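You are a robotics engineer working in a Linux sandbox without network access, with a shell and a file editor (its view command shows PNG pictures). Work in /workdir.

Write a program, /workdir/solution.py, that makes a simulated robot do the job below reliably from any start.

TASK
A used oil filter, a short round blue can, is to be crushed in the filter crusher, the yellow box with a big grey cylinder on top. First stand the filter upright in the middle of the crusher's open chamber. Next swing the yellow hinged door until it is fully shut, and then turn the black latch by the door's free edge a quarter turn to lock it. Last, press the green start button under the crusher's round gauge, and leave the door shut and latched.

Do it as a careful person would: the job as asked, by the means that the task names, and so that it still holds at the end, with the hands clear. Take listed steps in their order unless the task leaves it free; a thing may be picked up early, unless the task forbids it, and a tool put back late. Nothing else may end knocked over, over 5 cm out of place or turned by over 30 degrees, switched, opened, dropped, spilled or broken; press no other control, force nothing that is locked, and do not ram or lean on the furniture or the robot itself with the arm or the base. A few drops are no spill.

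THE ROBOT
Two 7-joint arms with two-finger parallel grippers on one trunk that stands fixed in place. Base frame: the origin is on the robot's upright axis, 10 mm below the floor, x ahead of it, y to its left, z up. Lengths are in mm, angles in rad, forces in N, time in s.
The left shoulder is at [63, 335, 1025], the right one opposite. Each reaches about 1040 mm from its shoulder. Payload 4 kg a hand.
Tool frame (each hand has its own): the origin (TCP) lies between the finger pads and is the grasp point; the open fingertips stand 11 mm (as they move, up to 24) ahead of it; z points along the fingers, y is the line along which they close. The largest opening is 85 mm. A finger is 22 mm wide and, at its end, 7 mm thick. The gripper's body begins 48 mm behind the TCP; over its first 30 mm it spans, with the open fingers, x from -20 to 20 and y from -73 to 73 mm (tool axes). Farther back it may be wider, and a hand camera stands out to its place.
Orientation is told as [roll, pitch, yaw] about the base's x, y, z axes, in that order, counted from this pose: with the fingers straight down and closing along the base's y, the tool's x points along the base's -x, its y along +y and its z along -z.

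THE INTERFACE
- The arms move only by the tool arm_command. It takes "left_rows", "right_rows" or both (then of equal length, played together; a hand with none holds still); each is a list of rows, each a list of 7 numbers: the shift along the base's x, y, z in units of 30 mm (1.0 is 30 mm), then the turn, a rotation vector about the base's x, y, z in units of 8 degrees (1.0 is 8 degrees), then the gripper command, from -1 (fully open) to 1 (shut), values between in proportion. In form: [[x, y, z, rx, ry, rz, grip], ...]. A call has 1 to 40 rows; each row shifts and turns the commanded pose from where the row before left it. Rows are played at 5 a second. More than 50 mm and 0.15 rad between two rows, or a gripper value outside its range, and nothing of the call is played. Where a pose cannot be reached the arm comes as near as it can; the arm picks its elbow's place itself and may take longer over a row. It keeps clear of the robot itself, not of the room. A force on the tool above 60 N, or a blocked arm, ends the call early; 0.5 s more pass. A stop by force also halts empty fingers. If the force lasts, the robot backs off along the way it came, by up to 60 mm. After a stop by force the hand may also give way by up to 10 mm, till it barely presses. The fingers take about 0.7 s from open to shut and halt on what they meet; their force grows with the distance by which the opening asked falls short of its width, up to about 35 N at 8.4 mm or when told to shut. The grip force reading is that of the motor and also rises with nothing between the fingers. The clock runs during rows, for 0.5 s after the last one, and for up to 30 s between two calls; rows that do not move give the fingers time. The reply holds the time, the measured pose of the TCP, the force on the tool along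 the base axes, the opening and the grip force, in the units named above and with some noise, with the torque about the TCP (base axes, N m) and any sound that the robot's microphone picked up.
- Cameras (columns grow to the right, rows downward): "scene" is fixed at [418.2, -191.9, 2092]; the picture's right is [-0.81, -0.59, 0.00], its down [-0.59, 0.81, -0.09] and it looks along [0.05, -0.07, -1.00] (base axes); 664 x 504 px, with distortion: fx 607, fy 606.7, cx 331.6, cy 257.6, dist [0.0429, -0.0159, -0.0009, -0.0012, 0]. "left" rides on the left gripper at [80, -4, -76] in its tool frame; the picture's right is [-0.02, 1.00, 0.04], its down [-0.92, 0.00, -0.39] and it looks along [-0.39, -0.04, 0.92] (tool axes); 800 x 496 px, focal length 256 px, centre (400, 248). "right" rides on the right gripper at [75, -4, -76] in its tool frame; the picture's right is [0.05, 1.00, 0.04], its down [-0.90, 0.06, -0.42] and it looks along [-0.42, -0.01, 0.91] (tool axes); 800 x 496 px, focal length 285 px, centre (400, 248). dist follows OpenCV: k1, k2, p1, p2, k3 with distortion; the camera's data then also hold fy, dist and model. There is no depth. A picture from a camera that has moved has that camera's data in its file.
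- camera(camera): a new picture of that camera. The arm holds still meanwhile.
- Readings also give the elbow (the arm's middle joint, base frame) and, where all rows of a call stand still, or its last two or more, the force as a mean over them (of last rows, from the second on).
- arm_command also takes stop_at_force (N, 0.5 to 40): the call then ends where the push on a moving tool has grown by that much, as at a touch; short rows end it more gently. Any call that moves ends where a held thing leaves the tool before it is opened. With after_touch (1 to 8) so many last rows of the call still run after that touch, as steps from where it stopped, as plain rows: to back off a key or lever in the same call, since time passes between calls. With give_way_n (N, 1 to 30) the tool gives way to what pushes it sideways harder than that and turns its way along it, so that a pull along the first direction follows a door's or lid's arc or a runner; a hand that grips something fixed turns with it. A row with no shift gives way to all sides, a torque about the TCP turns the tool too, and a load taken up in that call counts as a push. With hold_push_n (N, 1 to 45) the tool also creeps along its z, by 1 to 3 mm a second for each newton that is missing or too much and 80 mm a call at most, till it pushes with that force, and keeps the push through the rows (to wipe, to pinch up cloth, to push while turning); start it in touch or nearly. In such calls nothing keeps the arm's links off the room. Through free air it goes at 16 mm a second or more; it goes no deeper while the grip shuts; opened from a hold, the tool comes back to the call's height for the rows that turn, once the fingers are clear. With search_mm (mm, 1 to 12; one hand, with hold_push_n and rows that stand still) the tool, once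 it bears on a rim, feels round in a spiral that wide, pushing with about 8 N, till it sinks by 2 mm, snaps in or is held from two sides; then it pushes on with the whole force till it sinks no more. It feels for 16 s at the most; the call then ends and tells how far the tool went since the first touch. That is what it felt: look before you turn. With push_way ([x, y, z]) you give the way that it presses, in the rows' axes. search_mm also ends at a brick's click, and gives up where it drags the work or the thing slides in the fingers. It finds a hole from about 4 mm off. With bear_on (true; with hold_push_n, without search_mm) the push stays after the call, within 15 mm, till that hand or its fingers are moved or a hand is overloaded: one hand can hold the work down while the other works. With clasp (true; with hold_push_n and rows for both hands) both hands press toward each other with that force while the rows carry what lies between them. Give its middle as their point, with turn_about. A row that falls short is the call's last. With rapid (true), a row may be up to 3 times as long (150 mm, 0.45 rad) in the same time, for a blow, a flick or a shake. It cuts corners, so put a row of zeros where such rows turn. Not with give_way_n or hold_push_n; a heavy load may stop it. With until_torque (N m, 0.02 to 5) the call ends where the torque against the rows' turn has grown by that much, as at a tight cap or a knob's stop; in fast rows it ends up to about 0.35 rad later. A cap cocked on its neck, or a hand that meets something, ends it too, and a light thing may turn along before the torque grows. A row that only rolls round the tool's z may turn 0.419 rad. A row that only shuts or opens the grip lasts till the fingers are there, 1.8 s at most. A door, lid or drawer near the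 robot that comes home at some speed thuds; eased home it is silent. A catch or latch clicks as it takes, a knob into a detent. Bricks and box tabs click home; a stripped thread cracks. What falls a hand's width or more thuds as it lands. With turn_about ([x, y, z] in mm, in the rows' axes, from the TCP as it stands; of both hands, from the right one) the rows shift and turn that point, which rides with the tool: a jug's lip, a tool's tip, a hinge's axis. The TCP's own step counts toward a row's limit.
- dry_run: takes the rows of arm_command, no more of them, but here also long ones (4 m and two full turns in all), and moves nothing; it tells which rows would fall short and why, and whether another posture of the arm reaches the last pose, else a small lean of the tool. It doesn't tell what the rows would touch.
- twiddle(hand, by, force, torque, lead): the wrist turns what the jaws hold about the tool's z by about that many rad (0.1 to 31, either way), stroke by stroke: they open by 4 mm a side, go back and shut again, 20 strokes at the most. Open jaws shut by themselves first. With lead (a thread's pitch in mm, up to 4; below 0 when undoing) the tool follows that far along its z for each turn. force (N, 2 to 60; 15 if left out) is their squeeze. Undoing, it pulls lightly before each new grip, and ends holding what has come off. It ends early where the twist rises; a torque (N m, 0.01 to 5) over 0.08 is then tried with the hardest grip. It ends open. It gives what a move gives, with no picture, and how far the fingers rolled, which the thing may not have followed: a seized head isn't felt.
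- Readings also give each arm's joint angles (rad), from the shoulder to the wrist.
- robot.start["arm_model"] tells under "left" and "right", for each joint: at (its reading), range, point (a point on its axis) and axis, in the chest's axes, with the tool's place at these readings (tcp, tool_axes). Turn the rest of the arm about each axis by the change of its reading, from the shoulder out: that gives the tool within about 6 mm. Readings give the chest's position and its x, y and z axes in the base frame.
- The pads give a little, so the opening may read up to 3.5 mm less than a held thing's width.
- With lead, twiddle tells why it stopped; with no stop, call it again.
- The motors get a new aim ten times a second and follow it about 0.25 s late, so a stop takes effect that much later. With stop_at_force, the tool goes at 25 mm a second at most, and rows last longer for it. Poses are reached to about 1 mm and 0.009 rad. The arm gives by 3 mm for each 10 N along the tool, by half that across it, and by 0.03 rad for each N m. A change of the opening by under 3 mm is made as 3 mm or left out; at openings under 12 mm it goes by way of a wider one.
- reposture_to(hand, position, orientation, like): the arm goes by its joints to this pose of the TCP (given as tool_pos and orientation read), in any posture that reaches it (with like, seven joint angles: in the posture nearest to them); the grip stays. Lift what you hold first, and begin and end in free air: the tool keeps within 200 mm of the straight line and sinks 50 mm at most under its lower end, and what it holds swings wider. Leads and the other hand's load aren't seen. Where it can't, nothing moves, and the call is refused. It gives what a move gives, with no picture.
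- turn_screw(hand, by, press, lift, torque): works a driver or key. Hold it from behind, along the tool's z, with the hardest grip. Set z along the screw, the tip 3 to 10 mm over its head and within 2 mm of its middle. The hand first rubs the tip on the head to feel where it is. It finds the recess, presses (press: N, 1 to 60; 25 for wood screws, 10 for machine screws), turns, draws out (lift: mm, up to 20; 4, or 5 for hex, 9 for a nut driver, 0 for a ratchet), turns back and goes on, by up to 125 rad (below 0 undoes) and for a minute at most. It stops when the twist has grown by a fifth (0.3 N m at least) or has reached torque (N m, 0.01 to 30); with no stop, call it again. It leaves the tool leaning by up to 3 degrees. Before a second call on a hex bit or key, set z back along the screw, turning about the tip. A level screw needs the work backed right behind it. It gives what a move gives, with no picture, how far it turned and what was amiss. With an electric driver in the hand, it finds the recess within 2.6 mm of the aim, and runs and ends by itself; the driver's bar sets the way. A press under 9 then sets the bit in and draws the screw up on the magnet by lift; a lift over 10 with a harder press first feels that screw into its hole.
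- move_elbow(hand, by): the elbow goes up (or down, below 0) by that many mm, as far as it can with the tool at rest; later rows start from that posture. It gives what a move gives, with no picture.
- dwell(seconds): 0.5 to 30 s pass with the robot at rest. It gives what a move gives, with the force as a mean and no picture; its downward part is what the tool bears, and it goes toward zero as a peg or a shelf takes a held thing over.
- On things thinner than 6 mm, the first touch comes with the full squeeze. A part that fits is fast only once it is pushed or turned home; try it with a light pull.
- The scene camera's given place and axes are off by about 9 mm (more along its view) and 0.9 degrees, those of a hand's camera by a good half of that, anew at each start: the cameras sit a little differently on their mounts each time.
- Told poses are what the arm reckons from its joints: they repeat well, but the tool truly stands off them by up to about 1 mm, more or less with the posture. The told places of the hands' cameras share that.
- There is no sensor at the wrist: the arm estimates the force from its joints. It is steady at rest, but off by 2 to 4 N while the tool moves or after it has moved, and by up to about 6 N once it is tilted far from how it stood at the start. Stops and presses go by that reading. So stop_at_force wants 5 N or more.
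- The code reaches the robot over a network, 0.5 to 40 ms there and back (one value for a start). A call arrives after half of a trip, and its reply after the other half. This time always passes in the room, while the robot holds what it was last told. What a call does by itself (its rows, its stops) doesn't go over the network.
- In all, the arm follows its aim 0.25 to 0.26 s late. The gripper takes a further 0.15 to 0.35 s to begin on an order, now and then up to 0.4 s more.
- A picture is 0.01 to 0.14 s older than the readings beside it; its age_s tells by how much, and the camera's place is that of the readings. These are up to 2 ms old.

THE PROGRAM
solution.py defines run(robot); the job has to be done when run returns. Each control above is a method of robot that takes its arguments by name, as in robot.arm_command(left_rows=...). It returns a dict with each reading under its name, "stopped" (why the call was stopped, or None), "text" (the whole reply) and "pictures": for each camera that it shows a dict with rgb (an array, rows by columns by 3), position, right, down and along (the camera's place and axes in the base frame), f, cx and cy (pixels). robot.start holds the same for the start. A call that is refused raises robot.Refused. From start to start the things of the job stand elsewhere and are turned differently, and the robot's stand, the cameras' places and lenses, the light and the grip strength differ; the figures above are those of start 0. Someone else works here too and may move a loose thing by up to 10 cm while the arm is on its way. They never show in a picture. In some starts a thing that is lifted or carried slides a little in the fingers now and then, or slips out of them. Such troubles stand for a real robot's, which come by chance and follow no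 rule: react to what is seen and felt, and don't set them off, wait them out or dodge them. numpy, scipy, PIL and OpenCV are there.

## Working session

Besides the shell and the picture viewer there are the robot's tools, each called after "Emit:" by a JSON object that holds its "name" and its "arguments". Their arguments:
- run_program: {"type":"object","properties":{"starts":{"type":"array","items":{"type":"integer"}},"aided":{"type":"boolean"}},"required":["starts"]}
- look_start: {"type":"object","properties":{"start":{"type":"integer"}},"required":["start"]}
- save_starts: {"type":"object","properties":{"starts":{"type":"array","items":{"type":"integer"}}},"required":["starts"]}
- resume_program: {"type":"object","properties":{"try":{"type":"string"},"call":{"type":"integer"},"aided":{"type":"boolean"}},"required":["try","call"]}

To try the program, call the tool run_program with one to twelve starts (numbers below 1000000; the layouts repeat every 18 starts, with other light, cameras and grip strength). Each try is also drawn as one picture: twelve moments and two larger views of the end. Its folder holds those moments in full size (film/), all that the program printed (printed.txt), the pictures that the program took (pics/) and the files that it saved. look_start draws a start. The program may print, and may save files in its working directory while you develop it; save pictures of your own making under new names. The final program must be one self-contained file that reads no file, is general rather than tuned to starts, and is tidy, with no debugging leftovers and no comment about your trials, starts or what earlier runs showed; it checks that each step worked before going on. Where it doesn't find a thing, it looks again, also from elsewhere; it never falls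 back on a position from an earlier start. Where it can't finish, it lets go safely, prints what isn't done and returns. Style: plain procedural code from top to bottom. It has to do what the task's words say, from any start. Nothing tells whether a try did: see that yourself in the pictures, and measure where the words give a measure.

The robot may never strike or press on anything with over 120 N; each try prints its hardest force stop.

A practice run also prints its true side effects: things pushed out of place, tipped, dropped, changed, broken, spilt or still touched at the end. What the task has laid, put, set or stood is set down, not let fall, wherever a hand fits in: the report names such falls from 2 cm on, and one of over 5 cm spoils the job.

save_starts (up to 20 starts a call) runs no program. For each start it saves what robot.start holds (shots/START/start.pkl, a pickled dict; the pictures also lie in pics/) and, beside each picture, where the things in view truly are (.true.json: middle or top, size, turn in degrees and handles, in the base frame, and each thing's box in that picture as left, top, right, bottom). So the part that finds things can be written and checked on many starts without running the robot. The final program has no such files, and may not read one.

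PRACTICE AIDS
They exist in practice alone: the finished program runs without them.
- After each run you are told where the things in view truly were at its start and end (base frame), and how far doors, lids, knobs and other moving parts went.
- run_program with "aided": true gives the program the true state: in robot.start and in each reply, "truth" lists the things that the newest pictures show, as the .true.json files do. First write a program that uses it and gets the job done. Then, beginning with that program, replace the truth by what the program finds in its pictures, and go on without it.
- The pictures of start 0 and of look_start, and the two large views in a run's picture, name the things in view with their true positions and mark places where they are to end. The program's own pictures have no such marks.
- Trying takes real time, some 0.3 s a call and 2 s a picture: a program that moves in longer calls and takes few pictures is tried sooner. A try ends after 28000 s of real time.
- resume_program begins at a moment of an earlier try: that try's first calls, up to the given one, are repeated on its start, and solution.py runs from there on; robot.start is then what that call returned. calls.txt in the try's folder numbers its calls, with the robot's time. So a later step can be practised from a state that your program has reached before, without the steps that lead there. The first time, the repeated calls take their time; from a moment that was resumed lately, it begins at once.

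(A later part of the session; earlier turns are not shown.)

View /tmp/m.png

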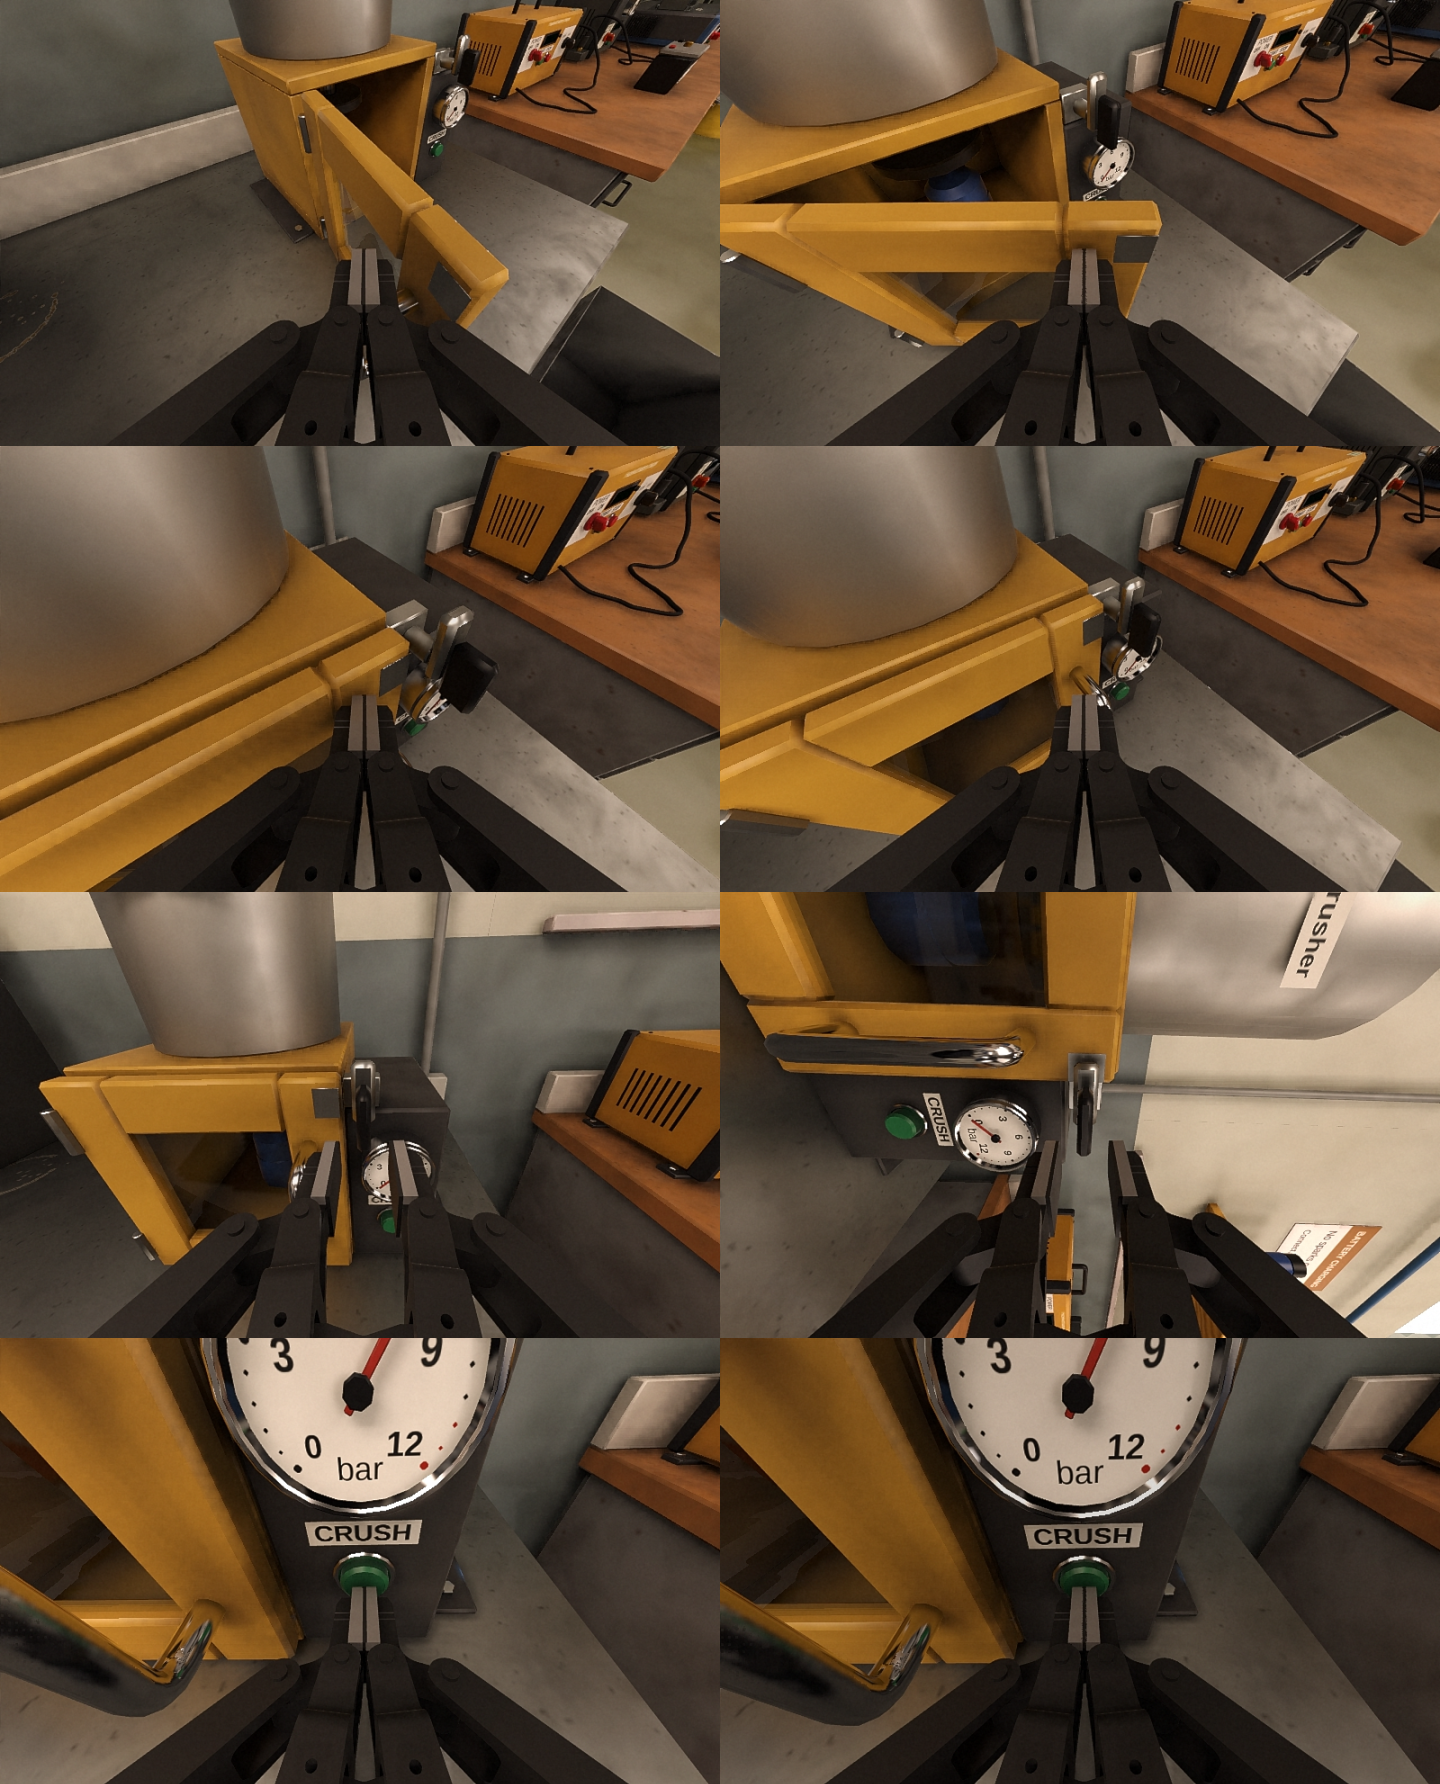

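```bash
cd /workdir && ls -R . | head -80 && wc -l parts/*.py && cat build.sh && cat parts/1_geometry.py parts/2_motion.py
```

```text
.:
__pycache__
build.sh
dev
mont.py
parts
pics
runs
shots
solution.py
start0
tab.py

./__pycache__:
solution.cpython-313.pyc

./dev:
base.py
both.sh
c4.npy
c5.npy
c6.npy
ctl.py
dims.py
fake.py
fit.pkl
fit2.pkl
lg.sh
log.py
plan.py
rect.py
sfm.py
t1.py
t2.py
t3.py
t4.py
t5.py
t6.py
t7.py
tail_exp.py
tail_full.py
tail_survey.py
vf.py
vf2.py
vf3.py
vz.py

./parts:
1_geometry.py
2_motion.py
3_vision.py
4_steps.py
5_load.py
6_rest.py

./pics:
m1.png
m2.png

./runs:
002_start1
004_start1
005_start1
006_start1
007_start0
007_start1
007_start2
007_start3
007_start4
007_start5
007_start6
007_start7
007_start8
008_start10
008_start11
008_start12
008_start13
008_start14
008_start15
008_start16
  305 parts/1_geometry.py
  153 parts/2_motion.py
  303 parts/3_vision.py
   35 parts/4_steps.py
  166 parts/5_load.py
  140 parts/6_rest.py
 1102 total
#!/bin/sh
# build.sh [tail]  -> solution.py
cat parts/[0-9]_*.py > solution.py
[ -n "$1" ] && cat dev/log.py "$@" >> solution.py
python3 -m py_compile solution.py
"""Crush a used oil filter: stand it in the chamber, shut the door, turn the latch, press the start button.

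One arm does the job while the other is parked. The crusher is found by fitting its shape to the
hand camera's pictures, and every move is rehearsed on a model of the arm before it is made.

Places are given in the crusher's frame unless they are called base: the origin is the middle of
the chamber's floor, x points into the chamber, y to the hinge side, z up. Lengths are in mm.
A pose is [x, y, z, heading, tilt, roll]: the fingers point along the heading, dipped by the
tilt, and at roll 0 the camera is on top.
"""
import contextlib
import itertools
import warnings

import cv2
import numpy as np
from scipy.optimize import least_squares
from scipy.spatial.transform import Rotation

DEG = np.pi / 180
OPEN, SHUT = 85.0, 0.0
FINGERS_DOWN = np.diag([-1.0, 1.0, -1.0])

# The crusher's shape. A box is (low corner, high corner), a post is (x, y, radius, foot, top).
BENCH = -30.0
HINGE = np.array([-141.0, 110.0, 0.0])
LATCH = np.array([-163.0, -127.0, 186.0])
BUTTON = np.array([-132.5, -154.5, 40.0])
GAUGE = np.array([-141.7, -154.4, 119.6])
CRUSHER_BOXES = np.array([
    [(-120, -110, -30), (120, 110, 0)],         # chamber floor
    [(-120, 95, 0), (120, 110, 195)],           # hinge-side wall
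    [(-120, -110, 0), (120, -95, 195)],         # latch-side wall
    [(-120, -110, 195), (120, 110, 210)],       # roof
    [(-120, -197, -30), (120, -110, 170)],      # control box
    [(-147, -187, 88), (-120, -122, 152)],      # gauge
    [(-149, -142, 172), (-110, -112, 218)],     # latch mount
    [(100, -2000, -30), (900, 2000, 2000)],     # back wall and all behind it
    [(-450, 320, -30), (900, 2000, 200)],       # other things on the bench, hinge side
    [(-480, -2000, -30), (900, -520, 200)],     # other things on the bench, latch side
], float)
CONTROL_BOXES = {"latch": np.array([[(-174, -147, 166), (-149, -107, 206)]], float),
                 "button": np.array([[(-133, -170, 25), (-120, -139, 55)]], float)}
CRUSHER_POSTS = [(0, 0, 57, 130, 145), (0, 0, 22, 145, 195), (0, 0, 104, 210, 900)]     # ram, rod, cylinder
DOOR_BOXES = np.array([[(0, -220, -19), (18, 0, 203)], [(-45, -199, 37), (0, -186, 147)]], float)   # leaf, handle

# The filter's outline as (radius, height above its foot).
FILTER_RINGS = [(37.2, 0.0), (37.2, 50.0), (36.3, 78.0), (26.5, 90.0)]
FILTER_RADIUS, FILTER_HEIGHT = 37.5, 90.0


# ---------------------------------------------------------------- geometry

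def turn_z(angle):
    return Rotation.from_rotvec(np.multiply.outer(angle, [0.0, 0.0, 1.0])).as_matrix()


def corners(low, high):
    return np.array(list(itertools.product(*zip(low, high))), float)


def to_base(frame, points):
    return frame[:3] + points @ turn_z(frame[3]).T


def from_base(frame, points):
    return (points - frame[:3]) @ turn_z(frame[3])


def tool_axes(poses):
    """The tool's x, y and z axes as columns, for one pose or an array of them."""
    poses = np.asarray(poses, float)
    turns = Rotation.from_euler("ZYX", poses[..., 3:].reshape(-1, 3)).as_matrix()
    return turns.reshape(poses.shape[:-1] + (3, 3))[..., ::-1] * [1, -1, 1]


def euler(matrix, order):
    with warnings.catch_warnings():
        warnings.simplefilter("ignore")     # at gimbal lock any of the equivalent triples will do
        return Rotation.from_matrix(matrix).as_euler(order)


def pose_from(point, axes):
    return np.r_[point, euler(axes[:, ::-1] * [1, -1, 1], "ZYX")]


def pose_with(spot, poses):
    """The poses that bring a spot of the tool frame to where the given ones have the TCP."""
    poses = np.array(poses, float)
    poses[..., :3] -= tool_axes(poses) @ spot
    return poses


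def shifted(pose, back=0.0, up=0.0, tilt=0.0):
    return pose + np.r_[-back * tool_axes(pose)[:, 2] + [0, 0, up], 0, tilt, 0]


def fill_in(poses, step=15.0, turn=0.06):
    """The way through the poses, in steps no longer than given."""
    way = [np.asarray(poses[0], float)]
    for pose in poses[1:]:
        change = pose - way[-1]
        count = int(np.ceil(max(np.linalg.norm(change[:3]) / step, np.abs(change[3:]).sum() / turn, 1e-6)))
        way.extend(np.linspace(way[-1], pose, count + 1)[1:])
    return np.array(way)


def fingertip(opening):
    """How far the fingertips stand ahead of the TCP."""
    return 24.0 - 13.0 * (opening / OPEN) ** 2


def hand_balls(job, opening):
    """Balls (x, y, z, radius) in the tool frame that fill the hand and wrist; the fingertips come first."""
    tip, half = fingertip(opening), opening / 2
    balls = [(x, side * (half + out), tip - back, out) for back, out in ((4, 4), (14, 7), (24, 7), (34, 7))
             for side in (1, -1) for x in (out - 11, 11 - out)]
    for side in (1, -1):
        for y, z in np.linspace((20 + 1.08 * half, tip - 50), (52 + 0.32 * half, -60 - 0.5 * half), 4):
            balls += [(9, side * y, z, 10), (-9, side * y, z, 10)]
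        balls += [(0, side * 18, -68, 20), (0, side * 36, -88, 20)]
        balls += [(-52, side * 15, z, 6) for z in (-88, -118)] + [(66, side * y, -150, 15) for y in (12, 35)]
    balls += [(0, 0, z, 39) for z in range(-125, -280, -30)] + [(0, 0, -310, 62)]
    place, axes = job["mount"]
    balls += [(*(place + axes @ corner), 4) for corner in corners((-10, -10, -27), (10, 10, -8))]
    return np.array(balls + [(55, 0, -114, 10)], float)


def place_balls(balls, points, axes):
    return points[..., None, :] + balls[:, :3] @ np.swapaxes(axes, -1, -2)


def box_gap(points, boxes):
    beyond = np.maximum(boxes[:, 0] - points[..., None, :], points[..., None, :] - boxes[:, 1])
    return (np.linalg.norm(np.maximum(beyond, 0), axis=-1) + np.minimum(beyond.max(-1), 0)).min(-1)


def post_gap(points, posts):
    x, y, radius, foot, top = np.array(posts, float).T
    aside = np.hypot(points[..., :1] - x, points[..., 1:2] - y) - radius
    above = np.maximum(foot - points[..., 2:], points[..., 2:] - top)
    return (np.hypot(np.maximum(aside, 0), np.maximum(above, 0)) + np.minimum(np.maximum(aside, above), 0)).min(-1)


def rod_gap(points, start, end):
    along = end - start
    share = np.clip(((points - start) * along).sum(-1) / (along * along).sum(-1), 0, 1)
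    return np.linalg.norm(points - start - share[..., None] * along, axis=-1)


def room_gap(job, points, skip=None, door=None):
    """Distance of the points from the bench and the crusher, less a control to skip; door overrides its angle."""
    if not job["found"]:
        base = to_base(job["frame"], points)
        return np.minimum(base[..., 2] - job["free_above"], 650 - np.hypot(base[..., 0], 0.6 * base[..., 1]))
    gaps = [points[..., 2] - BENCH, box_gap(points, CRUSHER_BOXES), post_gap(points, CRUSHER_POSTS)]
    gaps += [box_gap(points, boxes) for name, boxes in CONTROL_BOXES.items() if name != skip]
    gaps.append(box_gap((points - HINGE) @ turn_z(-(job["door"] if door is None else door)), DOOR_BOXES))
    return np.min(gaps, axis=0)


def ball_gaps(job, balls, poses, skip=None, door=None):
    return room_gap(job, place_balls(balls, poses[..., :3], tool_axes(poses)), skip, door) - balls[:, 3]


# ---------------------------------------------------------------- the arm's model

def joints_now(job, hand=None):
    return np.array(job["readings"][(hand or job["hand"]) + "_joint angles"], float)


def joint_range(job):
    return np.array(job["model"][job["hand"]]["range"]).T


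def arm_at(job, joints, hand=None):
    """For rows of joint angles: the TCP, the tool's axes, and a point and the axis of every joint."""
    model = job["model"][hand or job["hand"]]
    joints = np.atleast_2d(joints)
    chest = turn_z(-job["frame"][3]) @ np.array(job["readings"]["chest axes"]).T
    turn = np.tile(chest, (len(joints), 1, 1))
    shift = np.tile(from_base(job["frame"], np.array(job["readings"]["chest position"])), (len(joints), 1))
    points, axes = [], []
    for angle, point, axis in zip((joints - model["at"]).T, np.array(model["point"]), np.array(model["axis"])):
        points.append(shift + turn @ point)
        axes.append(turn @ axis)
        turn = turn @ Rotation.from_rotvec(np.outer(angle, axis / np.linalg.norm(axis))).as_matrix()
        shift = points[-1] - turn @ point
    return shift + turn @ model["tcp"], turn @ np.array(model["tool_axes"]).T, np.stack(points, 1), np.stack(axes, 1)


def wrist_reach(job, poses):
    """Distance from the shoulder to the wrist, which the elbow has to span."""
    shoulder = arm_at(job, joints_now(job))[2][0, 1]
    return np.linalg.norm(poses[..., :3] - 310 * tool_axes(poses)[..., 2] - shoulder, axis=-1)


def solve_arm(job, joints, pose, rounds):
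    """Take every row of joint angles to the pose with the least joint motion, as the arm itself does."""
    wanted = tool_axes(pose)
    for _ in range(rounds):
        tcp, tool, points, axes = arm_at(job, joints)
        error = np.c_[pose[:3] - tcp, 300 * Rotation.from_matrix(wanted @ tool.transpose(0, 2, 1)).as_rotvec()]
        effect = np.concatenate([np.cross(axes, tcp[:, None] - points), 300 * axes], axis=2)
        step = (effect @ np.linalg.solve(effect.transpose(0, 2, 1) @ effect + 25 * np.eye(6), error[..., None]))[..., 0]
        joints = joints + step / np.maximum(1, 2 * np.abs(step).max(1))[:, None]
    return joints, np.linalg.norm(error, axis=1)


def body_gap(job, points):
    """Distance of the points from the robot's mast, its head and the other arm."""
    other = "left" if job["hand"] == "right" else "right"
    tcp, _, links, _ = arm_at(job, joints_now(job, other), other)
    foot, neck, crown = from_base(job["frame"], np.array([(-55, 0, 750), (-55, 0, 1520), (-40, 0, 1600)], float))
    rods = [(foot, neck, 50), (neck, crown, 110), (links[0, 0], links[0, 1], 70), (links[0, 1], links[0, 3], 70),
            (links[0, 3], links[0, 5], 70), (links[0, 5], tcp[0], 90)]
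    return np.min([rod_gap(points, start, end) - radius for start, end, radius in rods], axis=0)


def arm_gaps(job, joints, balls=None):
    """How clear the arm is of the room and the robot; with its balls, also the hand of the room and the filter's height."""
    tcp, tool, points, _ = arm_at(job, joints)
    foot, shoulder, elbow, wrist = (points[:, [index]] for index in (0, 1, 3, 5))
    share = np.linspace(0.2, 1, 6)[:, None]
    links = np.concatenate([elbow + 0.5 * (1 - share) * (shoulder - elbow), elbow + share * (wrist - elbow)], axis=1)
    hand = wrist + share * (tcp[:, None] - wrist)
    gaps = [room_gap(job, links) - 55, body_gap(job, links) - 55, body_gap(job, hand) - 75,
            rod_gap(hand, 3 * foot - 2 * shoulder, shoulder) - 130, rod_gap(hand, shoulder, elbow) - 130]
    if balls is not None:
        centres = place_balls(balls, tcp, tool)
        gaps += [room_gap(job, centres) - balls[:, 3], centres[..., 2] - balls[:, 3] - BENCH - FILTER_HEIGHT]
    return np.column_stack([gap.min(1) for gap in gaps])


def rehearse(job, starts, way):
    """The strain of following the way from each of the start postures; infinite where it fails."""
    low, high = joint_range(job)
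    joints, strain, effort = starts, np.zeros(len(starts)), np.zeros(len(starts))
    for pose in way:
        before = joints
        joints, miss = solve_arm(job, joints, pose, 3)
        spare = np.minimum(joints - low, high - joints)
        elbow_spare, spare = spare[:, 3], np.delete(spare, 3, axis=1).min(1)
        jump = np.abs(joints - before).max(1)
        gap = arm_gaps(job, joints).min(1)
        here = 8 * np.maximum(0.4 - spare, 0) + np.maximum(45 - gap, 0) / 15 + 8 * np.maximum(jump - 0.15, 0)
        here[(miss > 1.5) | (spare < 0.1) | (elbow_spare < 0.02) | (gap < 12) | (jump > 0.45)] = np.inf
        strain, effort = np.maximum(strain, here), effort + jump
    return strain + 0.05 * effort


def best_postures(job, way):
    """Postures from which the arm can follow the way, as (cost, joint angles), the best first."""
    low, high = joint_range(job)
    now = joints_now(job)
    joints, miss = solve_arm(job, np.vstack([now, job["dice"].uniform(low, high, (160, 7))]), way[0], 25)
    joints = (joints + np.pi) % (2 * np.pi) - np.pi
    joints = joints[(miss < 0.5) & (joints > low).all(1) & (joints < high).all(1)]
    if len(joints) == 0:
        return []
    elbow_height = arm_at(job, joints)[2][:, 3, 2]
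    costs = rehearse(job, joints, way) + 0.2 * np.linalg.norm(joints - now, axis=1)
    costs += np.maximum(380 - elbow_height, 0) / 150
    return [(costs[index], joints[index]) for index in np.argsort(costs)[:3] if np.isfinite(costs[index])]


def find_route(job, goal):
    """Postures through which the arm gets to the goal by its joints without touching anything, or None."""
    now = joints_now(job)
    low, high = joint_range(job)
    balls = hand_balls(job, job["opening"])
    ends = arm_at(job, [now, goal])[0]
    end_gaps = arm_gaps(job, [now, goal], balls)

    def safe(joints):
        from_ends = np.linalg.norm(arm_at(job, joints)[0][:, None] - ends, axis=2, keepdims=True)
        return (arm_gaps(job, joints, balls) >= np.minimum((end_gaps - 4 + 0.15 * from_ends).min(1), 30)).all(1)

    def linked(start, end):
        joints = np.linspace(start, end, int(np.abs(end - start).max() / 0.025) + 3)
        return safe(joints[::8]).all() and safe(joints).all()

    def extend(routes, stop):
        nearest = sorted(routes[1:], key=lambda route: np.linalg.norm(route[-1] - stop))[:1]
        for route in routes[:1] + nearest:
            if linked(route[-1], stop):
                routes.append(route + [stop])
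                return route
        return None

    if linked(now, goal):
        return [now, goal]
    spread = job["dice"].normal(size=(500, 7)) * job["dice"].uniform(0.05, 0.9, (500, 1))
    stops = np.clip(now + job["dice"].uniform(0, 1, (500, 1)) * (goal - now) + spread, low + 0.1, high - 0.1)
    stops = stops[safe(stops)]
    from_start, from_goal = [[now]], [[goal]]
    for stop in stops[np.argsort(np.linalg.norm(stops - now, axis=1) + np.linalg.norm(stops - goal, axis=1))]:
        first, second = extend(from_start, stop), extend(from_goal, stop)
        if first and second:
            route, shorter = first + [stop] + second[::-1], [0]
            while shorter[-1] < len(route) - 1:
                onward = range(len(route) - 1, shorter[-1] + 1, -1)
                shorter.append(next((index for index in onward if linked(route[shorter[-1]], route[index])), shorter[-1] + 1))
            return [route[index] for index in shorter]
    return None


# ---------------------------------------------------------------- moving

def keep(job, reply):
    job["readings"].update(reply)
    return reply


def tool_in_base(job):
    readings, hand = job["readings"], job["hand"]
    axes = Rotation.from_euler("xyz", readings[hand + "_orientation"]).as_matrix() @ FINGERS_DOWN
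    return np.array(readings[hand + "_tool_pos"], float), axes


def pose_now(job):
    point, axes = tool_in_base(job)
    return pose_from(from_base(job["frame"], point), turn_z(-job["frame"][3]) @ axes)


def width_now(job):
    return job["readings"][job["hand"] + "_grip_width"]


def use_hand(job, hand):
    """Make this the working hand, and note how its camera is told to sit on it."""
    start = job["robot"].start
    picture = start["pictures"][hand]
    point, axes = tool_in_base({"readings": start, "hand": hand})
    job["mount"] = (picture["position"] - point) @ axes, axes.T @ camera_axes(picture)
    job["hand"], job["opening"], job["camera_fix"] = hand, OPEN, np.zeros(6)
    job["aim"] = tool_in_base(job)


def play(job, rows, **options):
    """Play rows of six numbers with the present grip; False if the arm stopped or fell short."""
    grip = 1 - 2 * job["opening"] / OPEN
    for first in range(0, len(rows), 40):
        options[job["hand"] + "_rows"] = [[*map(float, row), grip] for row in rows[first:first + 40]]
        reply = keep(job, job["robot"].arm_command(**options))
        if reply["stopped"] or "out of reach" in reply["text"]:
            job["aim"] = tool_in_base(job)
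            return False
    return True


def follow(job, way, **options):
    """Take the tool through the poses, one to a row; False if it didn't get to the last."""
    rows = []
    for point, axes in zip(to_base(job["frame"], way[:, :3]), turn_z(job["frame"][3]) @ tool_axes(way)):
        turn = Rotation.from_matrix(axes @ job["aim"][1].T).as_rotvec()
        rows.append(np.r_[(point - job["aim"][0]) / 30, turn / (8 * DEG)])
        job["aim"] = point, axes
    return play(job, rows, **options)


def set_opening(job, opening):
    """Move the fingers and return the width at which they halt."""
    if opening != job["opening"]:
        job["opening"] = opening
        play(job, np.zeros((3, 6)))
    return width_now(job)


def travel(job, goal):
    """Take the arm to a posture, in hops short enough that it keeps to the checked route."""
    route = find_route(job, goal)
    if route is None:
        return False
    for start, end in zip(route, route[1:]):
        for joints in np.linspace(start, end, int(np.abs(end - start).max() / 0.6) + 2)[1:]:
            tcp, tool, _, _ = arm_at(job, joints)
            point, axes = to_base(job["frame"], tcp[0]), turn_z(job["frame"][3]) @ tool[0]
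            try:
                reply = keep(job, job["robot"].reposture_to(
                    hand=job["hand"], position=point.tolist(),
                    orientation=euler(axes @ FINGERS_DOWN, "xyz").tolist(), like=joints.tolist()))
            except job["robot"].Refused:
                return False
            job["aim"] = tool_in_base(job) if reply["stopped"] else (point, axes)
            if reply["stopped"]:
                return False
    return True


def go_to_best(job, options, compare=3):
    """Of options (dislike, way, tag), liked ones first, go to the start of one the arm can follow and return its tag."""
    ranked = []
    for dislike, way, tag in itertools.islice(options, 25):
        postures = best_postures(job, way)
        ranked += [(dislike + cost, joints, tag) for cost, joints in postures]
        compare -= bool(postures)
        if compare == 0 or (postures and postures[0][0] < 0.5):
            break
    for _, joints, tag in sorted(ranked, key=lambda entry: entry[0]):
        if travel(job, joints):
            return tag
    return None


def awkwardness(job, way, gaps, least):
    """How much a way cramps or stretches the arm and grazes things; infinite if it can't be taken."""
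    reach, gap = wrist_reach(job, way), gaps.min()
    if reach.min() < 243 or reach.max() > 715 or gap < least:
        return np.inf
    return max(300 - reach.min(), reach.max() - 660, 0) / 50 + max(3 * least - gap, 0) / (2 * least)


def liked_first(options):
    return sorted((option for option in options if np.isfinite(option[0])), key=lambda option: option[0])


def relax(job, guess, loose, gaps_of, spot=(0, 0, 0)):
    """Bend the way of a spot of the tool, by its loose numbers, till it is clear of things and in easy reach."""
    def bent(values):
        change = np.zeros(guess.shape)
        change[loose] = values
        return change, pose_with(spot, guess + change * [1, 1, 0.3, 0.006, 0.003, 0])

    def troubles(values):
        change, way = bent(values)
        grazing = np.linalg.norm(np.maximum(14 - gaps_of(way), 0), axis=1)
        cramping = np.maximum(np.abs(wrist_reach(job, way) - 480) - 200, 0)
        return np.c_[grazing, 0.3 * cramping, 0.2 * np.diff(change, axis=0, append=change[-1:]), 0.01 * change].ravel()

    ahead = np.nonzero(loose)[0] - np.repeat(np.arange(len(guess)), 14)[:, None]
    return bent(least_squares(troubles, np.zeros(loose.sum()), jac_sparsity=(ahead == 0) | (ahead == 1),
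                              x_scale=50, ftol=1e-3, max_nfev=30).x)[1]


def park(job):
    """Swing the working arm, as it is, round its upright first joint out to its own side."""
    joints = joints_now(job)
    tcp, _, points, axes = (values[0] for values in arm_at(job, joints))
    x, y, _ = turn_z(job["frame"][3]) @ (tcp - points[0])
    joints[0] += axes[0, 2] * ((75 if job["hand"] == "left" else -75) * DEG - np.arctan2(y, x))
    if not travel(job, joints):
        raise RuntimeError("the idle arm could not be moved out of the way")


def face(job, target, heading, tilt, distance, above_axis=0.0):
    """Point the open hand at a target, as nearly from the given side and distance as the arm and the room allow."""
    balls = hand_balls(job, OPEN)
    options = []
    for aside, steeper, farther in itertools.product(range(-45, 46, 15), range(-10, 41, 10), (-50, 0, 60, 130)):
        way = pose_with((above_axis, 0, distance + farther), [[*target, heading + aside * DEG, tilt + steeper * DEG, 0]])
        dislike = abs(aside) / 40 + abs(steeper) / 25 + abs(farther) / 120
        if way[0, 2] > BENCH + FILTER_HEIGHT + 50:
            options.append((dislike + awkwardness(job, way, ball_gaps(job, balls, way) - 20, 10), way, True))
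    if not go_to_best(job, liked_first(options)):
        return False
    set_opening(job, OPEN)
    return True
```

```bash
cd /workdir && cat parts/3_vision.py parts/4_steps.py
```

```text
# ---------------------------------------------------------------- seeing

YELLOW, LIGHT, GREEN = (1.0, 0.0, -1.0), (0.33, 0.34, 0.33), (-1.0, 1.0, 0.0)


def straight_edge(start, end, inward, colour, count):
    """Marks on an edge: for each its place, a step along the edge, a step to the coloured side, and that colour."""
    points = np.linspace(start, end, count)
    along = (points[-1] - points[0]) / np.linalg.norm(points[-1] - points[0])
    return np.array([points, points + along, points + inward, np.tile(colour, (count, 1))])


def round_edge(centre, radius, degrees, colour):
    outward = np.c_[0 * degrees, np.cos(degrees * DEG), np.sin(degrees * DEG)]
    points = centre + radius * outward
    return np.array([points, points + np.cross([1, 0, 0], outward), points - outward, np.tile(colour, (len(points), 1))])


CRUSHER_MARKS = np.concatenate([
    straight_edge((-120, -100, -30), (-120, 80, -30), (0, 0, 1), YELLOW, 12),           # foot of the front
    straight_edge((-120, -109.1, -20), (-120, -109.1, 140), (0, 1, 0), YELLOW, 12),     # beside the control box
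    straight_edge((-115, 109.1, 208.9), (-70, 109.1, 208.9), (0, -1, -1), YELLOW, 6),   # side of the roof
    straight_edge((-120, -85, 196), (-120, 85, 196), (0, 0, 1), LIGHT, 12),             # top of the opening
    straight_edge((-120, -94.5, 60), (-120, -94.5, 185), (0, -1, 0), LIGHT, 8),         # its sides
    straight_edge((-120, 94.5, 60), (-120, 94.5, 185), (0, 1, 0), LIGHT, 8),
    straight_edge((-120.6, -134, 57.9), (-120.6, -175, 57.9), (0, 0, 1), LIGHT, 6),     # label under the gauge
    round_edge(GAUGE, 27.4, np.arange(0, 360, 20), LIGHT),
    round_edge(BUTTON, 11.3, np.arange(180, 361, 20), GREEN),
], axis=1)

# The light grey flanks of the open finger pads, in the tool frame.
PAD_MARKS = np.concatenate([edge for side in (1, -1) for edge in (
    straight_edge((11, side * 44.2, -22), (11, side * 44.2, 6), (0, side, 0), LIGHT, 6),
    straight_edge((11, side * 49.4, -22), (11, side * 49.4, -8), (0, -side, 0), LIGHT, 4),
    straight_edge((11, side * 45.3, -25.7), (11, side * 48.3, -25.7), (0, 0, 1), LIGHT, 4))], axis=1)


def camera_axes(picture):
    return np.column_stack([picture["right"], picture["down"], picture["along"]])


def view_of(picture, tool=None):
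    return {"image": cv2.GaussianBlur(np.asarray(picture["rgb"], np.float32), (0, 0), 0.7), "tool": tool,
            "place": np.array(picture["position"], float), "axes": camera_axes(picture),
            "focal": picture["f"], "centre": np.array([picture["cx"], picture["cy"]])}


def look(job):
    """Let the arm settle and take a picture with the working hand."""
    keep(job, job["robot"].dwell(seconds=0.6))
    return view_of(job["robot"].camera(camera=job["hand"])["pictures"][job["hand"]], tool_in_base(job))


def true_camera(view, fix):
    """The camera's place and axes, corrected by a shift and a turn in its own axes."""
    return view["place"] + view["axes"] @ fix[:3], view["axes"] @ Rotation.from_rotvec(fix[3:]).as_matrix()


def project(view, fix, base_points):
    place, axes = true_camera(view, fix)
    seen = (base_points - place) @ axes
    return view["centre"] + view["focal"] * seen[..., :2] / np.maximum(seen[..., 2:], 5)


def pixels_of(job, view, points):
    return project(view, job["camera_fix"], to_base(job["frame"], points))


def sight_line(view, fix, pixel):
    place, axes = true_camera(view, fix)
    way = axes @ np.r_[(pixel - view["centre"]) / view["focal"], 1]
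    return place, way / np.linalg.norm(way)


def sample(image, pixels):
    """The image's values at an array of pixel places; zero outside of it."""
    flat = np.clip(pixels, -99, 9999).reshape(-1, pixels.shape[-2], 2).astype(np.float32)
    return cv2.remap(image, flat, None, cv2.INTER_LINEAR).reshape(pixels.shape[:-1] + image.shape[2:])


def unhidden(view, fix):
    """A mask that is 1 where neither the open fingers nor the picture's rim are in the way."""
    mask = np.zeros(view["image"].shape[:2], np.float32)
    mask[3:-3, 3:-3] = 1
    point, axes = view["tool"]
    link = np.vstack([corners((-20, 33, -24), (20, 62, -24)), corners((-20, 15, -72), (20, 82, -72))])
    for part in (corners((-13, 33, -34), (13, 58, 17)), link, corners((-20, 0, -70), (20, 40, -50))):
        for side in (1, -1):
            outline = project(view, fix, point + (part * [1, side, 1]) @ axes.T)
            cv2.fillConvexPoly(mask, cv2.convexHull(outline.astype(np.int32)), 0)
    return mask


def blobs(mask, smallest):
    """The mask's patches as (centre, mask of the patch), the largest first."""
    _, labels, stats, centres = cv2.connectedComponentsWithStats(mask.astype(np.uint8))
    areas = stats[:, cv2.CC_STAT_AREA]
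    return [(centres[index], labels == index) for index in np.argsort(-areas) if index and areas[index] >= smallest]


def mark_pixels(view, fix, base_marks):
    """Where marks fall in the picture, and their unit normals toward the coloured side."""
    pixels, ahead, inside = np.moveaxis(project(view, fix, base_marks), -3, 0)
    normals = (ahead - pixels)[..., ::-1] * [1, -1]
    normals *= np.sign(((inside - pixels) * normals).sum(-1, keepdims=True))
    return pixels, normals / (np.linalg.norm(normals, axis=-1, keepdims=True) + 1e-9)


def contrast(view, pixels, normals, colours, reach):
    """How plainly, up to 1, the picture shows each expected edge within a few pixels."""
    inside, outside = sample(view["image"], pixels + reach * normals), sample(view["image"], pixels - reach * normals)
    return np.tanh(3 * ((inside - outside) * colours).sum(-1) / ((inside + outside).mean(-1) + 20))


def trace_edges(view, pixels, normals, colours, reach):
    """The steepest step in colour along each normal, and whether it is a clear one."""
    offsets = np.arange(-reach - 1, reach + 1.01, 0.125)
    values = (sample(view["image"], pixels[:, None] + offsets[:, None] * normals[:, None]) * colours[:, None]).sum(-1)
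    steps = values[:, 12:] - values[:, :-12]
    best = steps.argmax(1)
    clear = (steps.max(1) > 4) & (best > 0) & (best < steps.shape[1] - 1)
    return pixels + offsets[best + 6, None] * normals, clear


def pad_marks(view):
    point, axes = view["tool"]
    return point + PAD_MARKS[:3] @ axes.T


def fix_from_pads(view):
    """Roughly how far the camera truly sits from its told place, judged by where it sees the finger pads."""
    shifts = np.array(list(itertools.product(np.arange(-12, 12.1), np.arange(-12, 12.1), np.arange(-21, 21.1, 1.5))))
    pixels, normals = mark_pixels(view, np.zeros(6), pad_marks(view) - (shifts @ view["axes"].T)[:, None, None])
    return np.r_[shifts[contrast(view, pixels, normals, PAD_MARKS[3], 3).mean(1).argmax()], 0, 0, 0]


def fit_crusher(views, frame, fix, reaches):
    """Refine the crusher's frame and the camera's correction together; also gives the share of marks that fit."""
    def misses(values, traces):
        marks = to_base(values[:4], CRUSHER_MARKS[0])
        return np.concatenate([
            ((project(view, values[4:], np.vstack([marks, pad_marks(view)[0]])) - seen) * normals).sum(1)[clear]
            for view, (seen, normals, clear) in zip(views, traces)])

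    values = np.r_[frame, fix]
    units = np.array([1, 1, 1, 0.003, 1, 1, 1, 0.002, 0.002, 0.002])
    colours = np.vstack([CRUSHER_MARKS[3], PAD_MARKS[3]])
    on_crusher = np.arange(len(colours)) < CRUSHER_MARKS.shape[1]
    for reach in reaches:
        traces = []
        for view in views:
            marks = np.concatenate([to_base(values[:4], CRUSHER_MARKS[:3]), pad_marks(view)], axis=1)
            pixels, normals = mark_pixels(view, values[4:], marks)
            seen, clear = trace_edges(view, pixels, normals, colours, reach)
            traces.append((seen, normals, clear & ((sample(unhidden(view, values[4:]), pixels) == 1) | ~on_crusher)))
        values = least_squares(lambda trial: np.r_[misses(trial, traces), np.tile(0.05 * (trial / units)[4:], 25)],
                               values, x_scale=units, loss="cauchy", f_scale=max(0.4, reach / 6), max_nfev=15).x
    counted = np.concatenate([on_crusher[clear] for _, _, clear in traces])
    fitting = (np.abs(misses(values, traces))[counted] < 1).sum()
    return values[:4], values[4:], fitting / (len(views) * on_crusher.sum())


def spot_crusher(view):
    """Try each green spot as the start button; the crusher's frame and the camera's correction, or None."""
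    red, green, blue = np.moveaxis(view["image"], -1, 0)
    fix = fix_from_pads(view)
    found = []
    for centre, _ in blobs((green > 1.35 * red + 6) & (green > 1.12 * blue + 3), 12)[:8]:
        place, way = sight_line(view, fix, centre)
        distances, sides = (grid.ravel() for grid in np.meshgrid(np.geomspace(250, 1000, 110), np.arange(-60, 61, 3)))
        yaws = np.arctan2(way[1], way[0]) + sides * DEG
        turns = turn_z(yaws)
        origins = place + distances[:, None] * way - turns @ (BUTTON + [3, 0, 0])
        marks = origins[:, None, None] + CRUSHER_MARKS[:3] @ turns.transpose(0, 2, 1)[:, None]
        scores = contrast(view, *mark_pixels(view, fix, marks), CRUSHER_MARKS[3], 2.5).mean(1)
        best = scores.argmax()
        if scores[best] > 0.25:
            found.append(fit_crusher([view], np.r_[origins[best], yaws[best]], fix, (4, 3, 2)) + (scores[best],))
    found = [entry for entry in found if entry[2] > 0.5]
    return max(found, key=lambda entry: entry[2] + entry[3])[:2] if found else None


def crusher_bearings(job):
    """Directions from the robot in which to look: yellow things in the scene picture first, then a sweep."""
    view = view_of(job["robot"].start["pictures"]["scene"])
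    red, green, blue = np.moveaxis(view["image"], -1, 0)
    yellow = (red > 50) & (blue < 0.38 * red) & (green > 0.48 * red) & (green < 1.05 * red)
    guesses = []
    for centre, _ in blobs(cv2.dilate(yellow.astype(np.uint8), np.ones((13, 13), np.uint8)), 3000):
        place, way = sight_line(view, np.zeros(6), centre)
        point = place + way * (job["free_above"] - 120 - place[2]) / min(way[2], -0.1)
        off_centre = np.linalg.norm(np.cross(point - place, view["axes"][:, 2]))
        guesses.append((np.hypot(*point[:2]) + off_centre, np.arctan2(point[1], point[0])))
    return [bearing for _, bearing in sorted(guesses)[:2]] + [degrees * DEG for degrees in (-10, -45, -75, 25, 65)]


def outline_score(job, view, free, solid, colour):
    """How plainly the picture shows the outline of a convex solid that is given by its corners."""
    hull = cv2.convexHull(pixels_of(job, view, solid).astype(np.float32))[:, 0]
    sides = np.roll(hull, -1, axis=0) - hull
    lengths = np.linalg.norm(sides, axis=1)
    pixels = hull[:, None] + np.linspace(0.05, 0.95, 16)[:, None] * sides[:, None]
    normals = (sides[:, ::-1] * [-1, 1] / lengths[:, None])[:, None]
    shown = sum(contrast(view, pixels, normals, colour, reach) for reach in (0.8, 2.5)) / 2 * sample(free, pixels)
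    return shown.mean(1) @ lengths / lengths.sum()


def door_angle(job, views):
    """How far the door stands open, and how plainly its outline shows there."""
    angles = np.arange(-2, 116, 0.25) * DEG
    leaves = HINGE + corners(*DOOR_BOXES[0]) @ turn_z(angles)
    scores = np.zeros(len(angles))
    for view in views:
        free = unhidden(view, job["camera_fix"])
        scores += [outline_score(job, view, free, leaf, YELLOW) / len(views) for leaf in leaves]
    return angles[scores.argmax()], scores.max()


def needle_turn(job, view):
    """How far the gauge's red needle stands from its zero."""
    turns = np.arange(0, 240, 3) * DEG
    ways = np.c_[0 * turns, np.sin(135 * DEG - turns), np.cos(135 * DEG - turns)]
    colours = sample(view["image"], pixels_of(job, view, GAUGE + ways[:, None] * np.linspace(8, 20, 9)[:, None]))
    return turns[((colours[..., 0] - colours[..., 1]) / (colours.sum(-1) + 60)).mean(1).argmax()]


def filter_points(state, count=32):
    """Points round a filter whose state is [x, y, z of its middle, heading, lean toward the heading]."""
    around = np.linspace(0, 2 * np.pi, count, endpoint=False)
    points = np.vstack([np.c_[radius * np.cos(around), radius * np.sin(around), np.full(count, height - FILTER_HEIGHT / 2)]
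                        for radius, height in FILTER_RINGS])
    return state[:3] + Rotation.from_euler("ZY", state[3:]).apply(points)


def blueness(view):
    red, green, blue = np.moveaxis(view["image"], -1, 0)
    return (blue - (red + green) / 2) / (red + green + blue + 20)


def blue_patches(job, view):
    """Blue patches as (centre, mask, those points of the outline that the hand doesn't cut)."""
    blue, free = blueness(view), unhidden(view, job["camera_fix"])
    patches = []
    cores = blobs((blue > 0.09) & (view["image"][..., 2] > 1.35 * view["image"][..., 0]) & (free > 0), 150)[:5]
    for (centre, core), rim in itertools.product(cores, (0.06, -0.1)):      # its rim before grey, and before yellow
        near = cv2.distanceTransform((~core).astype(np.uint8), cv2.DIST_L2, 3) < (4 if rim > 0 else 14)
        level = np.where(near, blue - rim, -0.1).astype(np.float32)
        fine = cv2.resize(level, None, fx=3, fy=3) > 0
        outlines, _ = cv2.findContours(fine.astype(np.uint8), cv2.RETR_EXTERNAL, cv2.CHAIN_APPROX_NONE)
        outline = (max(outlines, key=cv2.contourArea)[::3, 0] - 1) / 3
        outline = outline[sample(free, outline) == 1]
        if len(outline) > 25 and (rim > 0 or (level[near & ~core] < 0).mean() > 0.4):
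            patches.append((centre, (level > 0) & (free > 0), outline))
    return patches


def fit_filter(job, view, patch, state, free_values):
    """Fit the filter's outline to a patch by the listed values of its state; gives (match up to 1, state)."""
    _, mask, outline = patch
    around = np.linspace(0, 2 * np.pi, 120, endpoint=False)
    ways = np.array([np.cos(around), np.sin(around)])
    state = np.array(state, float)
    slack = 1 + np.sqrt(mask.sum()) / 55

    def misses(values):
        state[free_values] = values
        return (outline @ ways - (pixels_of(job, view, filter_points(state)) @ ways).max(0)).max(1)

    units = np.array([1, 1, 1, 0.03, 0.03])[free_values]
    for width in (4 * slack, 0.5 * slack):
        miss = misses(least_squares(misses, state[free_values], x_scale=units, loss="cauchy", f_scale=width, max_nfev=25).x)
    free, pixels = unhidden(view, job["camera_fix"]), pixels_of(job, view, filter_points(state))
    drawn = cv2.fillConvexPoly(np.zeros_like(free), cv2.convexHull(np.round(pixels).astype(np.int32)), 1) * free > 0
    overlap = (drawn & mask).sum() / (drawn | mask).sum()
    return (np.abs(miss) < slack).mean() * overlap * (0.4 + 0.6 * sample(free, pixels).mean()), state


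def in_chamber(place):
    return abs(place[0]) < 120 and abs(place[1]) < 110


def on_bench(place):
    return -480 < place[0] < 120 and abs(place[1]) < 350 and not in_chamber(place)


def see_filter(job, views, least):
    """The state of the filter where it stands or lies on the bench or in the chamber, or None."""
    fits = []
    for view in views:
        for patch, level in itertools.product(blue_patches(job, view), (BENCH, 0.0)):
            place, way = sight_line(view, job["camera_fix"], patch[0])
            rise = job["frame"][2] + level + FILTER_HEIGHT / 2 - place[2]
            x, y, z = from_base(job["frame"], place + way * rise / min(way[2], -0.05))
            tried = [fit_filter(job, view, patch, (x, y, level + FILTER_HEIGHT / 2, 0, 0), [0, 1])]
            if tried[0][0] < 0.7 and (on_bench((x, y)) or in_chamber((x, y))):
                lying = [fit_filter(job, view, patch, (x, y, level + FILTER_RADIUS, heading, 90 * DEG), [0, 1, 3])
                         for heading in np.arange(0, 360, 60) * DEG]
                tried += [(match - 0.15, state) for match, state in lying if match > 0.75]
            fits += [fit for fit in tried if (on_bench if level == BENCH else in_chamber)(fit[1])]
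    match, state = max(fits, key=lambda fit: fit[0], default=(0, None))
    return state if match > least else None


# ---------------------------------------------------------------- finding the crusher

FRONT = np.array([-130.0, -50.0, 90.0])


def find_crusher(job):
    """Find the crusher, then measure it, its door and the camera's mount from several sides."""
    for bearing in crusher_bearings(job):
        job["frame"] = np.array([870 * np.cos(bearing), 870 * np.sin(bearing), job["free_above"] - 240, bearing])
        hand, other = ("left", "right") if bearing > 20 * DEG else ("right", "left")
        if hand != job["hand"]:
            use_hand(job, other)
            park(job)
            use_hand(job, hand)
        if not face(job, FRONT, 0, 35 * DEG, 380, above_axis=-30):
            continue
        views = [look(job)]
        spotted = spot_crusher(views[0])
        if spotted:
            break
    else:
        raise RuntimeError("the crusher is nowhere to be seen")
    job["frame"], job["camera_fix"] = spotted
    job["found"] = True
    for heading, tilt, distance in ((15, 35, 260), (-10, 15, 170), (30, 10, 150)):
        job["door"], _ = door_angle(job, views)
        if face(job, FRONT, heading * DEG, tilt * DEG, distance):
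            views.append(look(job))
        job["frame"], job["camera_fix"], fitting = fit_crusher(views, job["frame"], job["camera_fix"], (6, 3, 2))
    job["door"], plainness = door_angle(job, views)
    if len(views) < 2 or fitting < 0.45 or plainness < 0.15:
        raise RuntimeError("the crusher and its door could not be measured")
    job["views"] = views
```

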